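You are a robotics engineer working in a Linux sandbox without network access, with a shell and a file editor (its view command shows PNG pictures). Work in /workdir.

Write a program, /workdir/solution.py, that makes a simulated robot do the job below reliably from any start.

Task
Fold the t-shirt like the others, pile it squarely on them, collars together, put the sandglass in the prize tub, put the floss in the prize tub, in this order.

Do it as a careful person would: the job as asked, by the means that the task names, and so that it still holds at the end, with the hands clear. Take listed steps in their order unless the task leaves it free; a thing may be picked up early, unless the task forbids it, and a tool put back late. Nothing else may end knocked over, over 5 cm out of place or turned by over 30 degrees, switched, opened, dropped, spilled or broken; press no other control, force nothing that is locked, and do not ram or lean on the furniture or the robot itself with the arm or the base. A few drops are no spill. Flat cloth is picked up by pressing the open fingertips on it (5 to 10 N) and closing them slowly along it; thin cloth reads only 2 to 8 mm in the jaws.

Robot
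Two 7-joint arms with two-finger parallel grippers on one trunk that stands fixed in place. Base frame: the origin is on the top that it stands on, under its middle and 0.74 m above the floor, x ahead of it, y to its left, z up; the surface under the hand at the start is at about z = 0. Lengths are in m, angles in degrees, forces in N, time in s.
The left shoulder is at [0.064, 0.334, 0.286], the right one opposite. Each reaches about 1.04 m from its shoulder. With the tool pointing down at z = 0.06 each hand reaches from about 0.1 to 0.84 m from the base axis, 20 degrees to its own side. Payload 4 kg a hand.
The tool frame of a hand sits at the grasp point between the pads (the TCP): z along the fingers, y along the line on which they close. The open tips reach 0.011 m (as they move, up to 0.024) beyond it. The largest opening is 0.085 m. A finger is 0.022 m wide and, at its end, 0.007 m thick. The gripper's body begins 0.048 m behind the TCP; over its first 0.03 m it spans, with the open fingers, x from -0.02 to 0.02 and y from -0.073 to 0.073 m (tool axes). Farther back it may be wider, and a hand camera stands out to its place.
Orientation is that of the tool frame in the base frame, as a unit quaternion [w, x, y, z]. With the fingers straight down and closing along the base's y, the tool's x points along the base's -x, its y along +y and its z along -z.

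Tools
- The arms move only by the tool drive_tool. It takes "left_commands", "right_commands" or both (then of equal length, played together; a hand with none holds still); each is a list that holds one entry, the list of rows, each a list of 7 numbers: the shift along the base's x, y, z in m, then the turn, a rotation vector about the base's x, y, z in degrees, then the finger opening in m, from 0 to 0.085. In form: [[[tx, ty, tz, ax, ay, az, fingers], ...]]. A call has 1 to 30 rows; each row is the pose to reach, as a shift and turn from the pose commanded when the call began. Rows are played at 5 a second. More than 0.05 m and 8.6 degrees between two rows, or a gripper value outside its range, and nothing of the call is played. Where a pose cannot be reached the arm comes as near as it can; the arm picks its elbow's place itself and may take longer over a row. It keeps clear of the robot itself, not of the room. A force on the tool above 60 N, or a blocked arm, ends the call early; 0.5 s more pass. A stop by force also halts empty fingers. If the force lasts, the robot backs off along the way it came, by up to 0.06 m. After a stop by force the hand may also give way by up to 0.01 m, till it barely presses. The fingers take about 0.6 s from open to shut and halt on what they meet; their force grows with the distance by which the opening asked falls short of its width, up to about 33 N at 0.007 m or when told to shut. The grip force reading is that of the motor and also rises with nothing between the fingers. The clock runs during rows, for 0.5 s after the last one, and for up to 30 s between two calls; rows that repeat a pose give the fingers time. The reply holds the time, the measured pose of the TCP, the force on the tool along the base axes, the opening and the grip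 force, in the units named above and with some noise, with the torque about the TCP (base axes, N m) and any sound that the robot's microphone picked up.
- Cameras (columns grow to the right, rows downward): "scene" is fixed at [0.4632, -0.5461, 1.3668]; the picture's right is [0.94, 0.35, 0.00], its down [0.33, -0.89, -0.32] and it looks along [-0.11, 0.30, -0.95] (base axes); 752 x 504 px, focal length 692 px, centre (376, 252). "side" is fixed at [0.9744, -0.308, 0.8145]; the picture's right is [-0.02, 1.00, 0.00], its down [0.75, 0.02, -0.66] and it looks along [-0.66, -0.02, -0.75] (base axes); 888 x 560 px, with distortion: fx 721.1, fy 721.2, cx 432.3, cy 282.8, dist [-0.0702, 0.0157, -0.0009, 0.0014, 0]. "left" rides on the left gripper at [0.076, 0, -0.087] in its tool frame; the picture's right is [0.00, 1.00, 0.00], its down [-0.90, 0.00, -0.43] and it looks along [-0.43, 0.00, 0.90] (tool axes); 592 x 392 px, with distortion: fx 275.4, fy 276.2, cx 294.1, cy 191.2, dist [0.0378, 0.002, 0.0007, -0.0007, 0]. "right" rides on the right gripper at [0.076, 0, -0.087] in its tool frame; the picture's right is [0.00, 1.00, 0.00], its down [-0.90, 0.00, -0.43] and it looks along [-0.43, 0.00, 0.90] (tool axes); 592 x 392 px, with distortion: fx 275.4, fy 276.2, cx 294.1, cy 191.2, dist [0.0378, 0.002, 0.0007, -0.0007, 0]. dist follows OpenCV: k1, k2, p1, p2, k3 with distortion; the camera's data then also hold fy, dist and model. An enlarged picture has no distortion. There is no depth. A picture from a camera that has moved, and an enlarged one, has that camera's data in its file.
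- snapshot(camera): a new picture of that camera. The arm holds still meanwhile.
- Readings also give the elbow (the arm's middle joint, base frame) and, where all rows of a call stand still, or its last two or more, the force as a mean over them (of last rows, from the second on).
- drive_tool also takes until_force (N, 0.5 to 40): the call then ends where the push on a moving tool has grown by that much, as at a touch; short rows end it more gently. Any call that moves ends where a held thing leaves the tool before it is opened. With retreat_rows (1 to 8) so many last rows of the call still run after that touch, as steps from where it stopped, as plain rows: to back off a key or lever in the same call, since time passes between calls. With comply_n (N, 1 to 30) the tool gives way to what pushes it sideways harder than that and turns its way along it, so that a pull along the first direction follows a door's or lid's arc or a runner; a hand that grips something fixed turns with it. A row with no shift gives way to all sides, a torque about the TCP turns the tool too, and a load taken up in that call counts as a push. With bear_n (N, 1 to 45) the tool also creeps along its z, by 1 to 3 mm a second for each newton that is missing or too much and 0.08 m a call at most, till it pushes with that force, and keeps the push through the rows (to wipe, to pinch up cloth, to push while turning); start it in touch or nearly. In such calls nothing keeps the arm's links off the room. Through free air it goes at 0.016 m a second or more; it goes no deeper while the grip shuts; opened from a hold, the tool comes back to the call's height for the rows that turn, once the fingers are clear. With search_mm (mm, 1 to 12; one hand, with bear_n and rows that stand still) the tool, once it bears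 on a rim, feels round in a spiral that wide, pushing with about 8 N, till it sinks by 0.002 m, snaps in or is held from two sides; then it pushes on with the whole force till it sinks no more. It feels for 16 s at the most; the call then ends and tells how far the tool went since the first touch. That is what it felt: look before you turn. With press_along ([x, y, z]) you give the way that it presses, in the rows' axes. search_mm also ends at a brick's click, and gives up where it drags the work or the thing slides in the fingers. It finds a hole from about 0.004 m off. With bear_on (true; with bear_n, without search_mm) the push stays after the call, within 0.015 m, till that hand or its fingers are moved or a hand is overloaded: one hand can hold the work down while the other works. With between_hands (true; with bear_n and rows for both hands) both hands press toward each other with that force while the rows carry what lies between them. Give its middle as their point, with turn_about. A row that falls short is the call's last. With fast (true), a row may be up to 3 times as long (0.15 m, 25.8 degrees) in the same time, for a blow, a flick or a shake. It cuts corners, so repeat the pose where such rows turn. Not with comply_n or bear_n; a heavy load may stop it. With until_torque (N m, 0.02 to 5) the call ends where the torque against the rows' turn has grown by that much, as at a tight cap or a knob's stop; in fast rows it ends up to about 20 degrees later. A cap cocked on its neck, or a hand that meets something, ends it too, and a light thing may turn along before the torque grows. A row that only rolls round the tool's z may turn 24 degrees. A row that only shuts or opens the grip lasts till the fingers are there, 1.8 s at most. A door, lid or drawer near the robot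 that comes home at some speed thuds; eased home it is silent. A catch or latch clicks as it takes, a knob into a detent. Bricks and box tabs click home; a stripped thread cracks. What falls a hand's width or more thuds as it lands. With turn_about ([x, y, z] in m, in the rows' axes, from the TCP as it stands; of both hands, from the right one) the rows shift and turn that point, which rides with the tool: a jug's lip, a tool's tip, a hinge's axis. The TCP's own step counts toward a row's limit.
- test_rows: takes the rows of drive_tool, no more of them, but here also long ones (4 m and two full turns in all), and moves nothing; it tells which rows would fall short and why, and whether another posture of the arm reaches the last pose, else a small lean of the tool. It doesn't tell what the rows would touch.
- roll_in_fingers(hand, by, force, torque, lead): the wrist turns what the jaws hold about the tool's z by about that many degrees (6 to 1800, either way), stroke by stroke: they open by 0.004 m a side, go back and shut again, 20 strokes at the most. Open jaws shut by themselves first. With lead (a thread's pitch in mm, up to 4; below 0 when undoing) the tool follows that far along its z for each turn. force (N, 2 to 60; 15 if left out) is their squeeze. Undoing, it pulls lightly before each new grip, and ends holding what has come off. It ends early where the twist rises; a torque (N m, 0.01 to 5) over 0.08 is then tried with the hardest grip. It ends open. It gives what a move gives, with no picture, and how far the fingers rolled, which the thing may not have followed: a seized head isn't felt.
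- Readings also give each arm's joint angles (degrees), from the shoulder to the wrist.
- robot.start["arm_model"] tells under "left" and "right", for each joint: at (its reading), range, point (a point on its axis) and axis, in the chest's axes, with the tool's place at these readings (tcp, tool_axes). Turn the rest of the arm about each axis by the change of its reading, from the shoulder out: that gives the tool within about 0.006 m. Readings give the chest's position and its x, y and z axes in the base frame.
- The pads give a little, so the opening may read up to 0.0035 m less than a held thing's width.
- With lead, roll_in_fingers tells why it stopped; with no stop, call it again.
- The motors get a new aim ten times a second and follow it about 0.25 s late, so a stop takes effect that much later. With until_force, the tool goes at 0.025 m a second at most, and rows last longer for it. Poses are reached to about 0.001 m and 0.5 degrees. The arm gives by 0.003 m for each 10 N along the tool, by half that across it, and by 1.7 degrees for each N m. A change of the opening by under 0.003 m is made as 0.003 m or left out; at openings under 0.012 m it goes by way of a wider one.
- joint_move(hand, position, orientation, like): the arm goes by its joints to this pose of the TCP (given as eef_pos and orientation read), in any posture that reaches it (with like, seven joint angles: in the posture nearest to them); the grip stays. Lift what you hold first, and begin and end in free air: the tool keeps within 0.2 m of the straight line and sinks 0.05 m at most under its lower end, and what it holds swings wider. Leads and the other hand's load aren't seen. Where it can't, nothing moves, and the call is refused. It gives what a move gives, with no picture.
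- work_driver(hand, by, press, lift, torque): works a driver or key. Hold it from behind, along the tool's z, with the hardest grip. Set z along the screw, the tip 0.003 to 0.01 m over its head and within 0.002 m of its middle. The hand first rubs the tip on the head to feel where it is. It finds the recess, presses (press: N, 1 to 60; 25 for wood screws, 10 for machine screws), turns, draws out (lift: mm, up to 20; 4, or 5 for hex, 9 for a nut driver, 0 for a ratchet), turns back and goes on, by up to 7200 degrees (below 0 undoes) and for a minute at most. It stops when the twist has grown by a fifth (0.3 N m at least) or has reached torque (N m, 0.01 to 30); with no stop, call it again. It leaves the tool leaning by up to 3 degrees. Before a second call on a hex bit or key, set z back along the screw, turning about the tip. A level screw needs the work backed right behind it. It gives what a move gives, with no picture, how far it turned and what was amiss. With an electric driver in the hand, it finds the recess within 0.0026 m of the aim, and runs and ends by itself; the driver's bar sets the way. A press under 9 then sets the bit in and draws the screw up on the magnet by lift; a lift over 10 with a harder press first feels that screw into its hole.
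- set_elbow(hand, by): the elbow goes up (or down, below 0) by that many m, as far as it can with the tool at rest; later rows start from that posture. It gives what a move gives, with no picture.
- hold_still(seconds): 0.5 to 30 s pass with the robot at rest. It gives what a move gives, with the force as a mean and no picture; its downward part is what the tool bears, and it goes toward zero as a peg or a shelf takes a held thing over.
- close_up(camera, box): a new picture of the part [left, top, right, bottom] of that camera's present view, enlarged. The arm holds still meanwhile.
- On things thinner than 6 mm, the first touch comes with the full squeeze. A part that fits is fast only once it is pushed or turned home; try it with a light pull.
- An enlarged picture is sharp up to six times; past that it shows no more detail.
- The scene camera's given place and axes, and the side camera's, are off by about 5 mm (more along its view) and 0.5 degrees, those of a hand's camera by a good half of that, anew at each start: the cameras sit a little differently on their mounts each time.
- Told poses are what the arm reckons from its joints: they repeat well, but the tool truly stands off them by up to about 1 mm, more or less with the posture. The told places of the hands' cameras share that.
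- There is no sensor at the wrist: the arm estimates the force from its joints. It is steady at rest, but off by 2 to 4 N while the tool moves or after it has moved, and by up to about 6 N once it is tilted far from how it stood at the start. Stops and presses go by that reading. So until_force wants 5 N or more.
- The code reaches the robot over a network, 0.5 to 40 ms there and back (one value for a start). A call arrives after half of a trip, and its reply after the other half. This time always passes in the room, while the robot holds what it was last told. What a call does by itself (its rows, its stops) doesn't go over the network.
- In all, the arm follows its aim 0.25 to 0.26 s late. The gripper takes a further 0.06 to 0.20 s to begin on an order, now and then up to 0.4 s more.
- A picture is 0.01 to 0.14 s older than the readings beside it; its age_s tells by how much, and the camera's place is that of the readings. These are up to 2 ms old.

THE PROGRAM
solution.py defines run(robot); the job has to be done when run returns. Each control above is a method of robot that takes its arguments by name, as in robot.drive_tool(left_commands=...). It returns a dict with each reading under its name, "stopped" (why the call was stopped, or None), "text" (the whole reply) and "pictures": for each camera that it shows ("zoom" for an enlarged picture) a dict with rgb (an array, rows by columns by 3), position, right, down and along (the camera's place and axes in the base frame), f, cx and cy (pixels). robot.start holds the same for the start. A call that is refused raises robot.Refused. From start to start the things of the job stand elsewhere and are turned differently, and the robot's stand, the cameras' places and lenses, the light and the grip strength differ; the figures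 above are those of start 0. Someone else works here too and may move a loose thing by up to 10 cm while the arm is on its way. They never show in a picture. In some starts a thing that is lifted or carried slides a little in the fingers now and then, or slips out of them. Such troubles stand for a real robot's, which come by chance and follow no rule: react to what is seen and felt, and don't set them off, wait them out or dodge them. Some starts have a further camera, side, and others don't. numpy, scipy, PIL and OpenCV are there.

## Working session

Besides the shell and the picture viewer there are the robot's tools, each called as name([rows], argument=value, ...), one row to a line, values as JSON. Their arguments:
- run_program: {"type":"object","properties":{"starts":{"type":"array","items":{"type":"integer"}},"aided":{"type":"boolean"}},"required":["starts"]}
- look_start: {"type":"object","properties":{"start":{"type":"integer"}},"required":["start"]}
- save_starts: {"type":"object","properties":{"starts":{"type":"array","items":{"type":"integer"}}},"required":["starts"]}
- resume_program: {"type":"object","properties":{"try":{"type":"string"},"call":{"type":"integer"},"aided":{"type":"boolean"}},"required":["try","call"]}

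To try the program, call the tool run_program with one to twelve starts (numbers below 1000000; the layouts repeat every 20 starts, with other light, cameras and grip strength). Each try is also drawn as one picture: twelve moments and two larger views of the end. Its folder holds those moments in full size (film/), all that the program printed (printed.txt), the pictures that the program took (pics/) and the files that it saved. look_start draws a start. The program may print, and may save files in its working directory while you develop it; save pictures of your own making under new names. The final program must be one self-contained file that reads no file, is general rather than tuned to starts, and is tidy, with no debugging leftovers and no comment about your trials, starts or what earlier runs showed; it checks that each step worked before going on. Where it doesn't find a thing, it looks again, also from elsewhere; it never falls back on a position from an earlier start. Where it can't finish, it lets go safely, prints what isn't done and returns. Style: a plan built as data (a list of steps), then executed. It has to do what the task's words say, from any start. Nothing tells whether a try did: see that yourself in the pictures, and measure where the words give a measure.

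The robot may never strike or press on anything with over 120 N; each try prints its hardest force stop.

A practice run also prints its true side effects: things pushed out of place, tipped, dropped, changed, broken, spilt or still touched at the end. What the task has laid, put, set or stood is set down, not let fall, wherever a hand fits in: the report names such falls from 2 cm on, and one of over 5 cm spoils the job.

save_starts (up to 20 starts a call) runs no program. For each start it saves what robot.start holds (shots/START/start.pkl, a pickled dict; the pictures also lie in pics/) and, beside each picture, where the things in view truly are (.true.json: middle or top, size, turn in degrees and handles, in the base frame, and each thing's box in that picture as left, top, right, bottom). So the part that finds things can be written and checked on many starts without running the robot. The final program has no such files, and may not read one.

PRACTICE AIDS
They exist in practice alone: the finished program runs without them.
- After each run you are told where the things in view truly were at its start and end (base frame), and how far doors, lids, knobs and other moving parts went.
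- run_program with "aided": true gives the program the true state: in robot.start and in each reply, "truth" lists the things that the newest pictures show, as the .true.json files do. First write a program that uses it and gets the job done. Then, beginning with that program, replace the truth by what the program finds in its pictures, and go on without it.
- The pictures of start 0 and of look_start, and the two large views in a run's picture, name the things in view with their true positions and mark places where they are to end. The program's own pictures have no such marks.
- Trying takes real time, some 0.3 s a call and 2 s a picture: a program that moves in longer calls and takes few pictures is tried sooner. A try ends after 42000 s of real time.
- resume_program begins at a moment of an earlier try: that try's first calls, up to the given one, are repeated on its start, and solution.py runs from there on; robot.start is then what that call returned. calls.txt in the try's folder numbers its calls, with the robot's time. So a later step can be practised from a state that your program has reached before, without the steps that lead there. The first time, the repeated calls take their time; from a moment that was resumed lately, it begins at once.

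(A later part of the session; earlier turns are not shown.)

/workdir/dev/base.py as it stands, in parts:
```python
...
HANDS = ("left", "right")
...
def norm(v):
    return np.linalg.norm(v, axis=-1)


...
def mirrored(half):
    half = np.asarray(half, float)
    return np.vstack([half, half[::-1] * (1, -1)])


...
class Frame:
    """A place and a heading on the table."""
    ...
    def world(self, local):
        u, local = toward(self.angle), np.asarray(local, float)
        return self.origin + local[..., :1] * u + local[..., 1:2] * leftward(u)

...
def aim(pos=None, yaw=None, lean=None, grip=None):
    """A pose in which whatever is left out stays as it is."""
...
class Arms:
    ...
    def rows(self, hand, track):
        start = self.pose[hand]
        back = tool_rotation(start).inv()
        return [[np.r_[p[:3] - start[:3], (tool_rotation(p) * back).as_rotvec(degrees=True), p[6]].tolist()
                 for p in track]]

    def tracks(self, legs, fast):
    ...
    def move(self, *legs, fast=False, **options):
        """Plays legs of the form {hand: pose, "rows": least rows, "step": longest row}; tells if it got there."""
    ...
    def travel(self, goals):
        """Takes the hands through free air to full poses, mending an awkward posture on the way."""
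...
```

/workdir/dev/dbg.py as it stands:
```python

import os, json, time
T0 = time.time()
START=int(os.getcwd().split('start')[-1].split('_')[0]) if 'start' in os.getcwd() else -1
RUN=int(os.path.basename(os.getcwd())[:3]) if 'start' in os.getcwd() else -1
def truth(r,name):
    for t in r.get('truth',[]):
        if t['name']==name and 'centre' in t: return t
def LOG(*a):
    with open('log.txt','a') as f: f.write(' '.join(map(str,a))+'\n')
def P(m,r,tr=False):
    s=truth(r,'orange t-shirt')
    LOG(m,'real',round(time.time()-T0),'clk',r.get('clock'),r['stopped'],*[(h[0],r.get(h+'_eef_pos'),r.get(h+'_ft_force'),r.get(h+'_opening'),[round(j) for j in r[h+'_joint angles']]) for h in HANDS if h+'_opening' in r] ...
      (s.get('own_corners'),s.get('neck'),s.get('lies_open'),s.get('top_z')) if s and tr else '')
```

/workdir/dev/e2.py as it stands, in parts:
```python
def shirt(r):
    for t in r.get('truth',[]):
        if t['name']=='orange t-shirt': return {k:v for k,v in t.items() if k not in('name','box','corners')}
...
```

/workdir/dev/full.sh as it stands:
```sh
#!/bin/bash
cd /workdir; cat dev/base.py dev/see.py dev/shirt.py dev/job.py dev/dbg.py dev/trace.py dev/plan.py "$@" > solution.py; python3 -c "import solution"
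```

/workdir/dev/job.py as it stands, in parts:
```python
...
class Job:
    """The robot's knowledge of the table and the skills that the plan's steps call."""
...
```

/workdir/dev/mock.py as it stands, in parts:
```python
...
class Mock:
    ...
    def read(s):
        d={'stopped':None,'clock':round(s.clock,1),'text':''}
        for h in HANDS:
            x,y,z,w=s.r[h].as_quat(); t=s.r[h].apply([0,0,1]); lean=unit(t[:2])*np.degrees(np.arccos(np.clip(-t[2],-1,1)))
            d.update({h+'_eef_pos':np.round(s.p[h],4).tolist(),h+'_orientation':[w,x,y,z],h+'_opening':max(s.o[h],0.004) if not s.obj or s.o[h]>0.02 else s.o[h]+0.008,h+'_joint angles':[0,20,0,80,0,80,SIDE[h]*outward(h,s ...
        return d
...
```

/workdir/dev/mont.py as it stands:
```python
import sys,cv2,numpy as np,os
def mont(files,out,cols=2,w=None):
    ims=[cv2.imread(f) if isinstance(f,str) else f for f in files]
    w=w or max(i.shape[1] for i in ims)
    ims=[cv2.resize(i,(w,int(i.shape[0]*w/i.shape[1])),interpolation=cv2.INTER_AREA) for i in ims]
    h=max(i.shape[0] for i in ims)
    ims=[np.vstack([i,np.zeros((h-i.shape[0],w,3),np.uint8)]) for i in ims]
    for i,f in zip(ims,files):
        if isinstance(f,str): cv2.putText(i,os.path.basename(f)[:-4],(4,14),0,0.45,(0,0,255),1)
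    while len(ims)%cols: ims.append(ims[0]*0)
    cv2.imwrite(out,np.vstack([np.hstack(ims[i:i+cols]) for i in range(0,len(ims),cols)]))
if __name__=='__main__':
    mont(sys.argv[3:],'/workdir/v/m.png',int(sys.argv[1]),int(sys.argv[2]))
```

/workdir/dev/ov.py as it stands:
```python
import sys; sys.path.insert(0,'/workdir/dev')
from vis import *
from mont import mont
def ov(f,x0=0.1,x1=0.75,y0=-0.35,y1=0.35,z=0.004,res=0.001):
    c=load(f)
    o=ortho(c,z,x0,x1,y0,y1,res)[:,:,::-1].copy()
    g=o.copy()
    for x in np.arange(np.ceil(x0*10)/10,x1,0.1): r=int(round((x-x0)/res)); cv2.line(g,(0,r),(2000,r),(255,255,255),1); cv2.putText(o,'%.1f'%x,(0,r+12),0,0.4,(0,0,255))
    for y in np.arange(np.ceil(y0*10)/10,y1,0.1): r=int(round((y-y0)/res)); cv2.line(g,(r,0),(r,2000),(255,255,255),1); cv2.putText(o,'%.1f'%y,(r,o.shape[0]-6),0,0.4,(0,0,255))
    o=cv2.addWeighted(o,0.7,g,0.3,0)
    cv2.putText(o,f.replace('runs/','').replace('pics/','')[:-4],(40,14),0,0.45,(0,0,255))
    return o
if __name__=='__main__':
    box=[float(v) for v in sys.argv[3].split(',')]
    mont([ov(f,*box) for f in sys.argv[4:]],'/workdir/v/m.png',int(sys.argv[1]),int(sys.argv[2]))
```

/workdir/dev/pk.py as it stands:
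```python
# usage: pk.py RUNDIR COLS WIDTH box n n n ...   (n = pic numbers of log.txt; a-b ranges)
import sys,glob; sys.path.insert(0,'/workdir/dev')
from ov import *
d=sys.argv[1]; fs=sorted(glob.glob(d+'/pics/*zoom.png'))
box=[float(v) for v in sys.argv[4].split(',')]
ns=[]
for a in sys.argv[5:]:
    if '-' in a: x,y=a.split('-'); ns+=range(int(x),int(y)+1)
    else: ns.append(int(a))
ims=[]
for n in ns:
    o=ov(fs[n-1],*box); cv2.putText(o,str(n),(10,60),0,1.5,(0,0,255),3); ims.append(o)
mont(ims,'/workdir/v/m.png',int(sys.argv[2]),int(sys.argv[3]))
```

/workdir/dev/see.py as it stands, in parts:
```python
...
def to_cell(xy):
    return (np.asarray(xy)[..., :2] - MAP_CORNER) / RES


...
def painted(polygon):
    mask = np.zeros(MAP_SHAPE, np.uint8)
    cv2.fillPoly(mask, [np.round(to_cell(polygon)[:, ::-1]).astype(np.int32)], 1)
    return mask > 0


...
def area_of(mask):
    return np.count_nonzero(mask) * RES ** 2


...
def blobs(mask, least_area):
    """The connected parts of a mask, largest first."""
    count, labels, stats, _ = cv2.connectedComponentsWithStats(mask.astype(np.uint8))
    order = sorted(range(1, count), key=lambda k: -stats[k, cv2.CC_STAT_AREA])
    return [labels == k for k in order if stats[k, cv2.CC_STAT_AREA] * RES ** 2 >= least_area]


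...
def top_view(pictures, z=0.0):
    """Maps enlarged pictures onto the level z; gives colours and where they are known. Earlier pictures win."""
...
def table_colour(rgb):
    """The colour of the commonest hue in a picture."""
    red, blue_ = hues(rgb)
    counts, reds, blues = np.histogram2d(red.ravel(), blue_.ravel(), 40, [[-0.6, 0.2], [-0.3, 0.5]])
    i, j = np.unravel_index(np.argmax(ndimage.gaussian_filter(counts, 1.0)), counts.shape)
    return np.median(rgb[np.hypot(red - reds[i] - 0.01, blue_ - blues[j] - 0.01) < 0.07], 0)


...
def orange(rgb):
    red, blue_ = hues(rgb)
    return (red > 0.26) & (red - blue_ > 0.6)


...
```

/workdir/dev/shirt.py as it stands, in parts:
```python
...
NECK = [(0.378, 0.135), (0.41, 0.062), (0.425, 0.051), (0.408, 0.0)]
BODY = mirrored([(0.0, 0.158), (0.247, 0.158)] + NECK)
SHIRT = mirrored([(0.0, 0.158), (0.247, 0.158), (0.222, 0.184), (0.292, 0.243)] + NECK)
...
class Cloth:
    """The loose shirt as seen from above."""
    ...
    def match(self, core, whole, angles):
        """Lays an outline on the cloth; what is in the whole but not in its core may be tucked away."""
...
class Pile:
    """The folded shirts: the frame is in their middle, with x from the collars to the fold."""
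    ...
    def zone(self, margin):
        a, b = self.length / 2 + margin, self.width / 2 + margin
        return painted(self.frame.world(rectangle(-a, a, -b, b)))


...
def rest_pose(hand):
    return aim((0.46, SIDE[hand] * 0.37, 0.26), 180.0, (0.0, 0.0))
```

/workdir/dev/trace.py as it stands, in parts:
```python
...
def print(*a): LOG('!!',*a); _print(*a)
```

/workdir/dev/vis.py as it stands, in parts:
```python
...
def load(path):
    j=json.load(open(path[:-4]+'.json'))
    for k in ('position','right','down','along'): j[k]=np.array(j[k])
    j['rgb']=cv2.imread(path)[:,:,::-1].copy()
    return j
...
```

```bash
cd /workdir; z() { python3 dev/pk.py "$@"; cp v/m.png v/z$((++k)).png; }; k=0; z runs/015_start64 5 400 0.2,0.72,-0.26,0.26 78-81 83;  z runs/015_start61 5 400 0.18,0.70,-0.18,0.34 21 22 23 24 26; z runs/015_start66 5 400 0.2,0.72,-0.26,0.26 63-66 68; z runs/015_start64 5 400 0.2,0.72,-0.26,0.26 33-36 38; python3 -c "
import cv2,numpy as np
cv2.imwrite('v/m.png',np.vstack([cv2.imread('v/z%d.png'%k) for k in (1,2,3,4)]))"; grep -h -A3 "^>> fold_half" runs/015_start6[1-8]/log.txt | grep fold_over | cut -c1-150;  grep -A8 "^>> fold_half" runs/015_start6[1-8]/log.txt | grep -E "<pinch|<carry|missed" | sed -E 's/runs.015_start//; s/log.txt-//; s/real [0-9]+//' | cut -c1-230
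```

```text
>> fold_over [{'left': [0.418, 0.065], 'right': [0.409, -0.065]}, {'left': [-0.001, 0.065], 'right': [0.006, -0.065]}, {'left': 270.0, 'right': 90.0},
>> fold_over [{'left': [0.417, 0.065], 'right': [0.429, -0.065]}, {'left': [0.005, 0.065], 'right': [-0.0, -0.065]}, {'left': 270.0, 'right': 90.0}, 1
>> fold_over [{'left': [0.401, 0.065], 'right': [0.413, -0.065]}, {'left': [0.009, 0.065], 'right': [0.006, -0.065]}, {'left': 270.0, 'right': 90.0}, 
>> fold_over [{'left': [0.422, 0.065], 'right': [0.413, -0.065]}, {'left': [0.002, 0.065], 'right': [-0.001, -0.065]}, {'left': 270.0, 'right': 90.0},
>> fold_over [{'left': [0.42, 0.065], 'right': [0.412, -0.065]}, {'left': [0.002, 0.065], 'right': [-0.001, -0.065]}, {'left': 270.0, 'right': 90.0}, 
>> fold_over [{'left': [0.416, 0.065], 'right': [0.409, -0.065]}, {'left': [0.004, 0.065], 'right': [-0.001, -0.065]}, {'left': 270.0, 'right': 90.0},
>> fold_over [{'left': [0.411, 0.065], 'right': [0.411, -0.065]}, {'left': [0.003, 0.065], 'right': [-0.001, -0.065]}, {'left': 270.0, 'right': 90.0},
>> fold_over [{'left': [0.406, 0.065], 'right': [0.405, -0.065]}, {'left': [0.021, 0.065], 'right': [0.014, -0.065]}, {'left': 270.0, 'right': 90.0}, 
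>> fold_over [{'left': [0.414, 0.065], 'right': [0.417, -0.065]}, {'left': [0.004, 0.065], 'right': [-0.0, -0.065]}, {'left': 270.0, 'right': 90.0}, 1
>> fold_over [{'left': [0.418, 0.065], 'right': [0.425, -0.065]}, {'left': [0.0, 0.065], 'right': [0.003, -0.065]}, {'left': 270.0, 'right': 90.0}, 18
>> fold_over [{'left': [0.414, 0.065], 'right': [0.421, -0.065]}, {'left': [0.004, 0.065], 'right': [0.002, -0.065]}, {'left': 270.0, 'right': 90.0}, 
>> fold_over [{'left': [0.398, 0.065], 'right': [0.413, -0.065]}, {'left': [0.008, 0.065], 'right': [0.007, -0.065]}, {'left': 270.0, 'right': 90.0}, 
61/  <pinch None  clk 380.0 None ('l', [0.6139, 0.1486, 0.0285], [0.5, 0.9, 7.0], 0.0045, [28, 54, 20, 77, -21, 52, -102]) ('r', [0.625, 0.0186, 0.0276], [-0.3, -2.2, 8.4], 0.0061, [42, 66, 30, 51, -30, 69, -99]) 
61/  <carry None  clk 383.1 None ('l', [0.2495, 0.0948, 0.0352], [-1.5, 0.5, 2.4], 0.0019, [60, 31, 13, 133, -22, 18, -126]) ('r', [0.2771, -0.0343, 0.0348], [0.0, -3.2, 5.9], 0.0029, [72, 36, 25, 122, -32, 28, -103]) 
62/!! fold it in half: the fingers missed the cloth
62/  <pinch None  clk 738.5 None ('l', [0.6325, 0.0486, 0.0291], [0.9, -1.5, 6.2], 0.0043, [33, 60, 16, 61, -16, 61, -105]) ('r', [0.6402, -0.0806, 0.0278], [0.6, -2.1, 7.6], 0.0039, [17, 61, -14, 61, 15, 60, -124]) 
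62/  <carry None  clk 741.7 None ('l', [0.2923, 0.06, 0.0353], [-0.9, -1.1, 4.7], 0.0039, [59, 34, 13, 123, -17, 25, -120]) ('r', [0.2867, -0.0718, 0.0356], [-0.2, -0.5, 3.2], 0.0035, [41, 34, -10, 126, 15, 22, -155]) 
63/!! fold it in half: the fingers missed the cloth
63/!! fold it in half: the fingers missed the cloth
63/!! fold it in half: the fingers missed the cloth
63/!! fold it in half: the fingers missed the cloth
64/  <pinch None  clk 569.3 None ('l', [0.5784, -0.0184, 0.0278], [1.0, 0.1, 5.7], 0.0016, [43, 59, 21, 65, -21, 58, -97]) ('r', [0.5477, -0.1459, 0.028], [1.9, 0.0, 5.1], 0.0044, [38, 50, 30, 91, -31, 47, -100]) 
64/  <carry None  clk 572.2 None ('l', [0.2562, 0.0632, 0.0348], [0.9, 0.7, 0.0], 0.0016, [65, 33, 15, 128, -23, 22, -106]) ('r', [0.2172, -0.0618, 0.0366], [0.2, 1.4, 0.3], 0.002, [76, 32, 22, 132, -35, 21, -128]) 
64/  <pinch None  clk 1210.5 None ('l', [0.6309, 0.0289, 0.0277], [1.5, 2.1, 8.0], 0.004, [35, 61, 17, 59, -18, 62, -102]) ('r', [0.6211, -0.099, 0.028], [0.7, 1.4, 6.9], 0.0024, [28, 57, 12, 69, -12, 56, -110]) 
64/  <carry None  clk 1214.4 None ('l', [0.2757, 0.0679, 0.0359], [1.2, 1.0, 3.7], 0.0036, [60, 33, 13, 126, -19, 23, -116]) ('r', [0.2598, -0.0627, 0.0345], [-0.8, 1.6, 0.3], 0.002, [59, 33, 8, 128, -14, 20, -135]) 
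66/  <pinch None  clk 937.7 None ('l', [0.643, 0.0342, 0.029], [1.6, 0.5, 6.7], 0.0044, [39, 65, 33, 56, -33, 67, -100]) ('r', [0.6528, -0.0952, 0.0269], [1.6, -1.7, 6.0], 0.0032, [30, 61, 19, 61, -19, 60, -100]) 
66/  <carry None  clk 940.8 None ('l', [0.2788, 0.032, 0.0377], [3.1, -0.1, 5.2], 0.004, [74, 37, 29, 122, -36, 30, -109]) ('r', [0.2829, -0.0985, 0.0363], [-0.4, 0.8, 4.9], 0.0028, [55, 32, 13, 130, -20, 20, -114]) 
68/!! fold it in half: the fingers missed the cloth
68/  <pinch None  clk 146.6 None ('l', [0.6238, 0.0566, 0.0288], [1.9, -0.8, 7.3], 0.0065, [32, 59, 13, 63, -13, 59, -109]) ('r', [0.6429, -0.073, 0.0283], [2.4, 0.3, 6.6], 0.0032, [17, 62, -16, 59, 16, 61, -121]) 
68/  <carry None  clk 149.8 None ('l', [0.2864, 0.0476, 0.036], [-0.3, -0.9, 6.3], 0.0045, [59, 34, 10, 122, -15, 24, -128]) ('r', [0.2895, -0.0847, 0.0362], [-0.5, 0.5, 1.8], 0.0025, [38, 34, -12, 126, 18, 22, -154]) 
```

View /workdir/v/m.png

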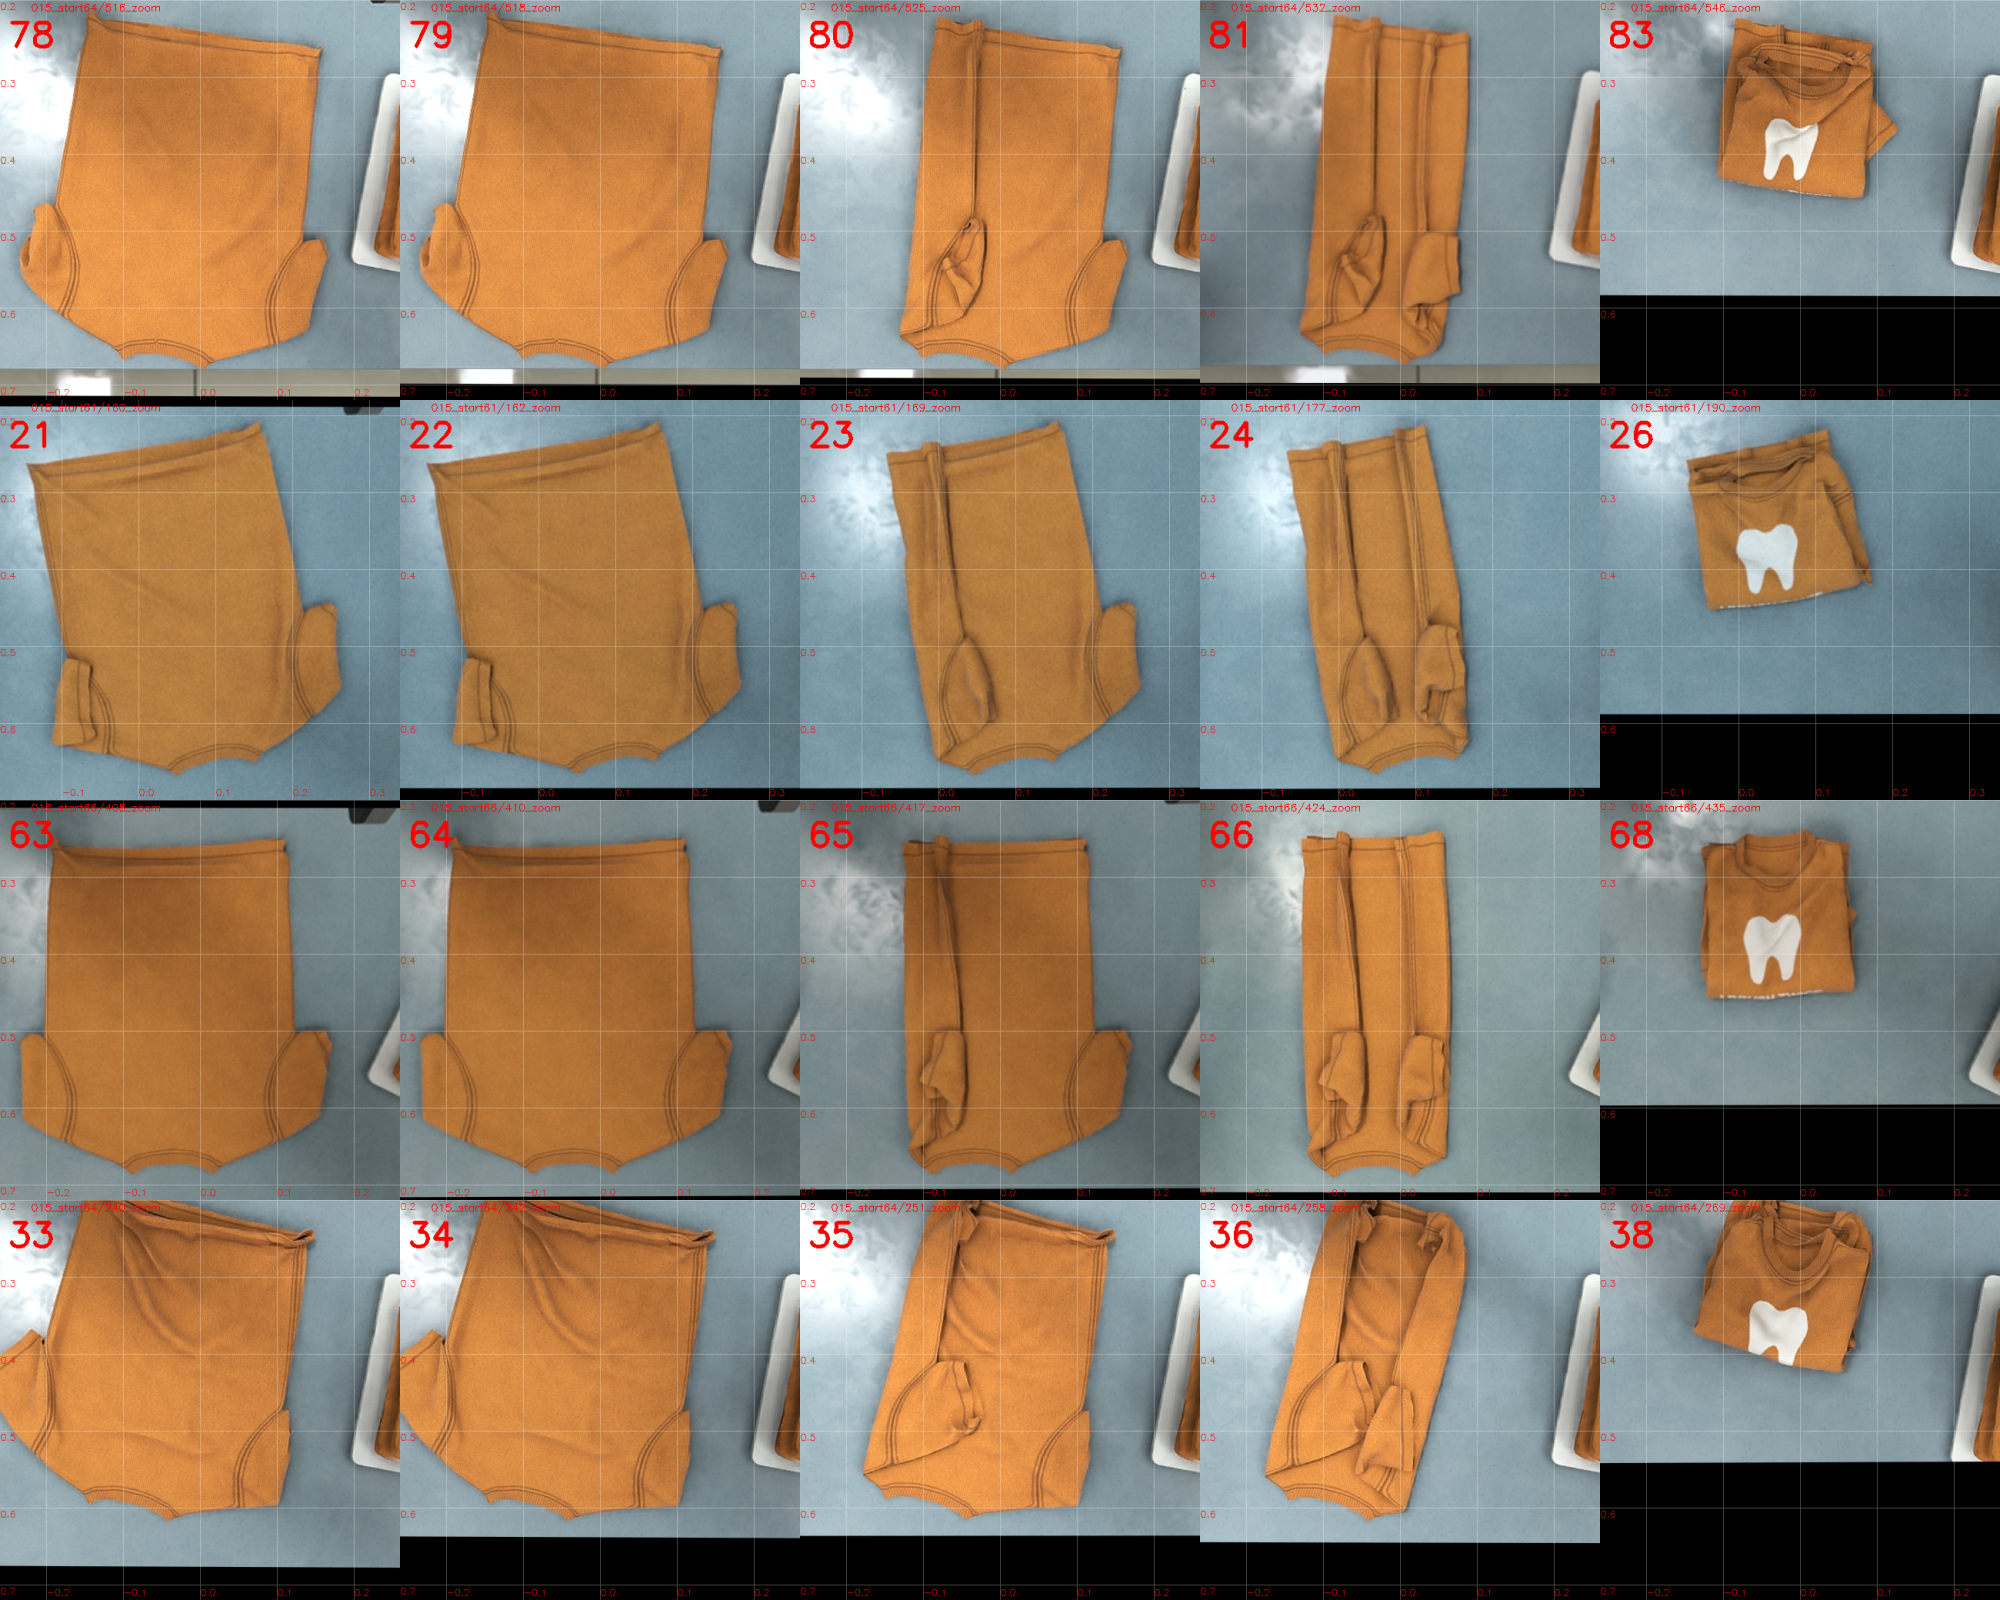

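```bash
cd /workdir; grep -h "^  pile" runs/015_start64/log.txt | cut -c1-200; python3 - <<'E'
import json
for t in json.load(open('/workdir/shots/4/pics/000_scene.true.json')) if 0 else []: pass
import glob
print(glob.glob('/workdir/shots/4/**/*.json',recursive=True))
for f in glob.glob('/workdir/shots/4/**/*.true.json',recursive=True):
    d=json.load(open(f)); d=d if isinstance(d,list) else d.get('things',d)
    for t in d:
        if 'folded' in t['name'] or 'board' in t['name']: print(f[-22:],{k:v for k,v in t.items() if k!='box'})
E
cat > dev/probe.py <<'E'

def run(robot):
    job=Job(robot); arms=job.arms
    def show(tag,r):
        LOG(tag,{k:(v if k!='text' else v[-900:]) for k,v in r.items() if k!='pictures' and not k.startswith(('left_','right_','chest'))})
    def test(*legs):
        tr=arms.tracks(legs,True); t=time.time()
        try: show('TEST',robot.test_rows(**{h+'_commands':arms.rows(h,x[:30]) for h,x in tr.items()}))
        except robot.Refused as e: LOG('refused',e)
        LOG('took',time.time()-t)
    arms.travel({h:rest_pose(h) for h in HANDS})
    test({'left':aim((0.4,0.15,0.3)),'right':aim((0.4,-0.15,0.3))})
    test({'left':aim((0.27,0.085,0.48)),'right':aim((0.28,-0.34,0.48))},{'left':aim((0.45,0.085,0.3)),'right':aim((0.45,-0.34,0.3))})
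    test({'left':aim((0.5,-0.1,0.3)),'right':aim((0.5,0.1,0.3))})
    test({'right':aim((0.186,0.185,0.55))})
    test({'left':aim((0.6,0.055,0.1),270),'right':aim((0.6,-0.055,0.1),90)})
    test({'left':aim((0.6,0.05,0.1),270),'right':aim((0.6,-0.05,0.1),90)})
    test({'left':aim((0.3,0.14,0.1),90),'right':aim((0.3,-0.14,0.1),270)})
    arms.move({'left':aim((0.27,0.085,0.48)),'right':aim((0.28,-0.34,0.48))},{'left':aim((0.45,0.085,0.3)),'right':aim((0.45,-0.34,0.3))},fast=True)
    show('DRIVE',arms.last)
E
dev/full.sh dev/probe.py
```

```text
  pile Pile(frame=Frame(origin=array([0.43558691, 0.32915994]), angle=np.float64(-8.69549560546875)), length=0.22127606201171876, width=0.18337686157226563, top=np.float64(0.036651120692901815))
  pile Pile(frame=Frame(origin=array([0.43538083, 0.32923877]), angle=np.float64(-8.498573303222656)), length=0.221372802734375, width=0.1831190948486328, top=np.float64(0.036651120692901815))
  pile Pile(frame=Frame(origin=array([0.43542996, 0.32894992]), angle=np.float64(-8.69549560546875)), length=0.22127174377441405, width=0.18321763610839845, top=np.float64(0.036651120692901815))
['/workdir/shots/4/pics/000_left.json', '/workdir/shots/4/pics/000_side.true.json', '/workdir/shots/4/pics/000_scene.json', '/workdir/shots/4/pics/000_scene.true.json', '/workdir/shots/4/pics/000_right.true.json', '/workdir/shots/4/pics/000_left.true.json', '/workdir/shots/4/pics/000_side.json', '/workdir/shots/4/pics/000_right.json']
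```

run_program(starts=[60])

```text
start 60: the program ran to its end; ended at 8 s after 10 calls; force stops 0; side effects: none; picture: runs/016_start60/film.png
truly, at the start (base frame, m): orange t-shirt middle [0.423, -0.061, 0.032], its own corners (two of the hem, then the upper outer ends) [[0.344, -0.065, 0.001], [0.416, -0.057, 0.001], [0.472, -0.159, 0.001], [0.368, 0.016, 0.001]], the middle of its top edge [0.507, -0.083, 0.005], 20% lying open; sandglass middle [0.536, -0.327, 0.041], turned -43.0 degrees; prize tub top [0.384, -0.394, 0.006], turned 111.0 degrees; floss middle [0.582, -0.369, 0.027], turned -43.0 degrees; prize tub middle [0.384, -0.394, 0.019], turned 111.0 degrees; white gift tray middle [0.561, -0.35, 0.006], turned -43.0 degrees
truly, at the end (base frame, m): orange t-shirt middle [0.423, -0.061, 0.032], its own corners (two of the hem, then the upper outer ends) [[0.344, -0.065, 0.001], [0.416, -0.057, 0.001], [0.472, -0.159, 0.001], [0.368, 0.016, 0.001]], the middle of its top edge [0.507, -0.083, 0.005], 20% lying open; sandglass middle [0.536, -0.327, 0.041], turned -43.0 degrees; prize tub top [0.384, -0.394, 0.006], turned 111.0 degrees; floss middle [0.582, -0.369, 0.027], turned -43.0 degrees; prize tub middle [0.384, -0.394, 0.019], turned 111.0 degrees; white gift tray middle [0.561, -0.35, 0.006], turned -43.0 degrees; folded orange t-shirt middle [0.447, 0.373, 0.041], turned 121.0 degrees; folded orange t-shirt middle [0.451, 0.375, 0.02], turned 119.0 degrees; white pile board middle [0.451, 0.372, 0.005], turned 120.0 degrees
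```

```bash
cd /workdir; cat runs/016_start60/log.txt | cut -c1-1500
```

```text
  elbow right [-48.9, 28.2, -64.3, 95.9, 26.6, 73.0, -20.8] 3.3 -> [-27.4, 17.9, -28.6, 96.5, 9.3, 67.9, -3.5] 5.2
TEST {'stopped': None, 'text': 'every row is in reach', 'every row is in reach': ''}
took 0.29622721672058105
TEST {'stopped': None, 'text': 'every row is in reach', 'every row is in reach': ''}
took 0.13438010215759277
TEST {'stopped': None, 'text': 'left hand would fall short: row 3, 4 (row 3: the arm would meet the other arm; short by 0.031 m and 0.0 degrees; another posture of the arm reaches the last pose)\nright hand would fall short: row 3, 4 (row 3: the arm would meet the other arm; short by 0.039 m and 0.0 degrees; another posture of the arm reaches the last pose)', 'left hand would fall short': 'row 3, 4 (row 3: the arm would meet the other arm; short by 0.031 m and 0.0 degrees; another posture of the arm reaches the last pose)', 'right hand would fall short': 'row 3, 4 (row 3: the arm would meet the other arm; short by 0.039 m and 0.0 degrees; another posture of the arm reaches the last pose)'}
took 0.6680176258087158
TEST {'stopped': None, 'text': 'right hand would fall short: row 6 (row 6: joint 6 at its end (1 is at the shoulder); short by 0.112 m and 0.0 degrees; no clear posture reaches the last pose from here; it does with the tool turned by [30.0, 0.0, 0.0] degrees about the base axes)', 'right hand would fall short': 'row 6 (row 6: joint 6 at its end (1 is at the shoulder); short by 0.112 m and 0.0 degrees; no clear posture reaches the last pose from here; it does with the tool turned by [30.0, 0.0, 0.0] degrees about the base axes)'}
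took 0.35006284713745117
TEST {'stopped': None, 'text': 'every row is in reach', 'every row is in reach': ''}
took 0.10582828521728516
TEST {'stopped': None, 'text': 'every row is in reach', 'every row is in reach': ''}
took 0.5564670562744141
TEST {'stopped': None, 'text': 'every row is in reach', 'every row is in reach': ''}
took 0.12788772583007812
DRIVE {'stopped': None, 'text': "clock: 8.4\nleft_eef_pos: [0.4499, 0.0856, 0.3001]\nleft_orientation: [0.001, 1.0, -0.002, 0.001]\nleft_ft_force: [0.2, 1.2, -0.5]\nleft_ft_torque: [-0.06, 0.08, 0.08]\nleft_opening: 0.0851\nleft_finger_force: 0.1\nleft_joint angles: [43.8, 21.4, 17.7, 81.8, -6.6, 77.6, -25.7]\nleft_elbow: [0.1759, 0.2259, 0.6771]\nright_eef_pos: [0.45, -0.3411, 0.3001]\nright_orientation: [0.001, 1.0, 0.0, -0.001]\nright_ft_force: [0.0, 0.6, 0.8]\nright_ft_torque: [-0.25, 0.05, -0.01]\nright_opening: 0.0851\nright_finger_force: 0.1\nright_joint angles: [-25.2, 14.5, -30.0, 93.3, 7.6, 74.3, -6.1]\nright_elbow: [0.1501, -0.3791, 0.6939]\nleft joints allow a turn about the tool's z of: [260.0, -190.0]\nright joints allow a turn about the tool's z of: [180.0, -240.0]\nchest position: [0.0001, 0.0002, 0.2857]\nchest axes: [[1.0, 0.0, 0.0], [0.0, 1.0, 0.0], [0.0, 0.0, 1.0]]", 'clock': 8.4, "left joints allow a turn about the tool's z of": [260.0, -190.0], "right joints allow a turn about the tool's z of": [180.0, -240.0]}
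```

```bash
cd /workdir; cat dev/vis.py | head -30; cat > dev/states.py <<'E'
# builds the loose-cloth states of runs into states/RUN_START_PIC.npz
import sys,glob,os,re,json; sys.path.insert(0,'/workdir/dev')
import numpy as np, cv2
exec(open('/workdir/dev/base.py').read()+open('/workdir/dev/see.py').read()+open('/workdir/dev/shirt.py').read())
from vis import load
os.makedirs('/workdir/states',exist_ok=True)
for d in sys.argv[1:]:
    fs=sorted(glob.glob(d+'/pics/*zoom.png')); gain={}; pics={}; run=[]; act='start'; pile=None; spreading=True
    for l in open(d+'/log.txt'):
        if l.startswith('  pic'):
            n,h=int(l.split()[1]),l.split()[2]; c=load(fs[n-1]); c={k:(np.array(v) if isinstance(v,list) else v) for k,v in c.items()}
            if h not in gain: gain[h]=110/table_colour(c['rgb'])
            c['rgb']=np.clip(c['rgb']*gain[h],0,255).astype(np.uint8); run.append((n,c))
        elif l.startswith('  pile'):
            v=[float(x) for x in re.findall(r'-?\d+\.\d+',l)]; pile=Pile(Frame(np.array(v[:2]),v[2]),*v[3:6]); run=[]
        elif l.startswith('  <survey'): run=[]; act='survey'; spreading=True
        elif l.startswith('>> fold') or l.startswith('>> pile_up'): spreading=False
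        elif l.startswith('>> lay_by'): act=l.split()[1][7:]+('' if 'corners' not in l else ('2' if '0.32, 0.36' in l else '3')); run=[]
        elif l.startswith('  <match') and run:
            if spreading:
                rgb,seen=top_view([c for _,c in run],0.005)
                b=blobs(orange(rgb)&seen&~pile.zone(0.01),0.01)
                if b: np.savez_compressed('/workdir/states/%s_%s_%03d_%s.npz'%(d.split('/')[-1][:3],d.split('start')[-1],run[-1][0],act),blob=b[0],rgb=rgb[::2,::2])
            run=[]
E
python3 dev/states.py runs/015_start6*; ls states | wc -l; ls states | sed 's/.*_//' | sort | uniq -c
```

```text
import pickle,json,cv2,numpy as np
def load(path):
    j=json.load(open(path[:-4]+'.json'))
    for k in ('position','right','down','along'): j[k]=np.array(j[k])
    j['rgb']=cv2.imread(path)[:,:,::-1].copy()
    return j
def project(c,P):
    d=np.asarray(P,float)-c['position']
    z=d@c['along']; z=np.where(z>1e-3,z,np.nan)
    x=d@c['right']/z; y=d@c['down']/z
    if c.get('dist') is not None:
        k1,k2,p1,p2,k3=c['dist']; r=x*x+y*y
        s=1+r*(k1+r*(k2+r*k3))
        x,y=x*s+2*p1*x*y+p2*(r+2*x*x), y*s+p1*(r+2*y*y)+2*p2*x*y
    return np.stack([c['cx']+c['f']*x,c['cy']+c.get('fy',c['f'])*y],-1)
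def ortho(c,z=0,x0=-0.1,x1=0.8,y0=-0.65,y1=0.65,res=0.002):
    X,Y=np.meshgrid(np.arange(x0,x1,res),np.arange(y0,y1,res),indexing='ij')
    uv=np.nan_to_num(project(c,np.stack([X,Y,X*0+z],-1)),nan=-10).astype(np.float32)
    return cv2.remap(c['rgb'],uv[...,0],uv[...,1],cv2.INTER_LINEAR)
202
     36 corners2.npz
     40 corners3.npz
     27 hem.npz
     41 survey.npz
     58 tip.npz
```

```bash
cd /workdir; cat > dev/cls.py <<'E'
import sys,glob,os,time; sys.path.insert(0,'/workdir/dev')
exec(open('/workdir/dev/base.py').read()+open('/workdir/dev/see.py').read()+open('/workdir/dev/shirt.py').read())
from mont import mont
SLEEVE=[(0.247, 0.158), (0.222, 0.184), (0.292, 0.243)]
TRI=np.vstack([mirrored(SLEEVE+NECK),[(0,-0.158)]])[2:]
SS=mirrored([(0,0.158),(0.24,0.158),(0.28,0.235),(0.3,0.22),(0.285,0)])
ims=[]
for f in sys.argv[1:]:
    d=np.load(f); c=Cloth(d['blob']); im=d['rgb'][:,:,::-1].copy(); txt=[]; best=None
    for name,core,whole in (('F',BODY,SHIRT),('S',SS,SS),('T',TRI,TRI),('T',TRI*(1,-1),TRI*(1,-1))):
        m=c.match(core,whole,range(0,360,6)); T=painted(m.frame.world(whole)); K=painted(m.frame.world(core))
        iou=area_of(T&c.mask)/area_of(K|c.mask); txt.append('%s%.2f'%(name,iou))
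        if best is None or iou>best[0]: best=iou,m,whole,name
    iou,m,whole,name=best
    cv2.polylines(im,[np.round(to_cell(m.frame.world(whole))[:,::-1]/2).astype(np.int32)],True,(255,0,0),1)
    U=np.vstack([np.linspace((0.12,-0.158),(0,-0.158),12),np.linspace((0,-0.158),(0,0.158),24),np.linspace((0,0.158),(0.12,0.158),12)])
    hem=max(norm(c.contour-p).min() for p in m.frame.world(U))
    im=im[40:380,200:550].copy()
    cv2.putText(im,os.path.basename(f)[4:-4]+' %s hem %.3f'%(name,hem),(2,14),0,0.5,(0,0,255),2); cv2.putText(im,' '.join(txt),(2,334),0,0.6,(0,255,255),2)
    ims.append(im)
mont(ims,'/workdir/v/m.png',8,250)
E
time python3 dev/cls.py states/*corners2.npz
```

```text
real	1m27.820s
user	1m23.945s
sys	0m1.112s
```

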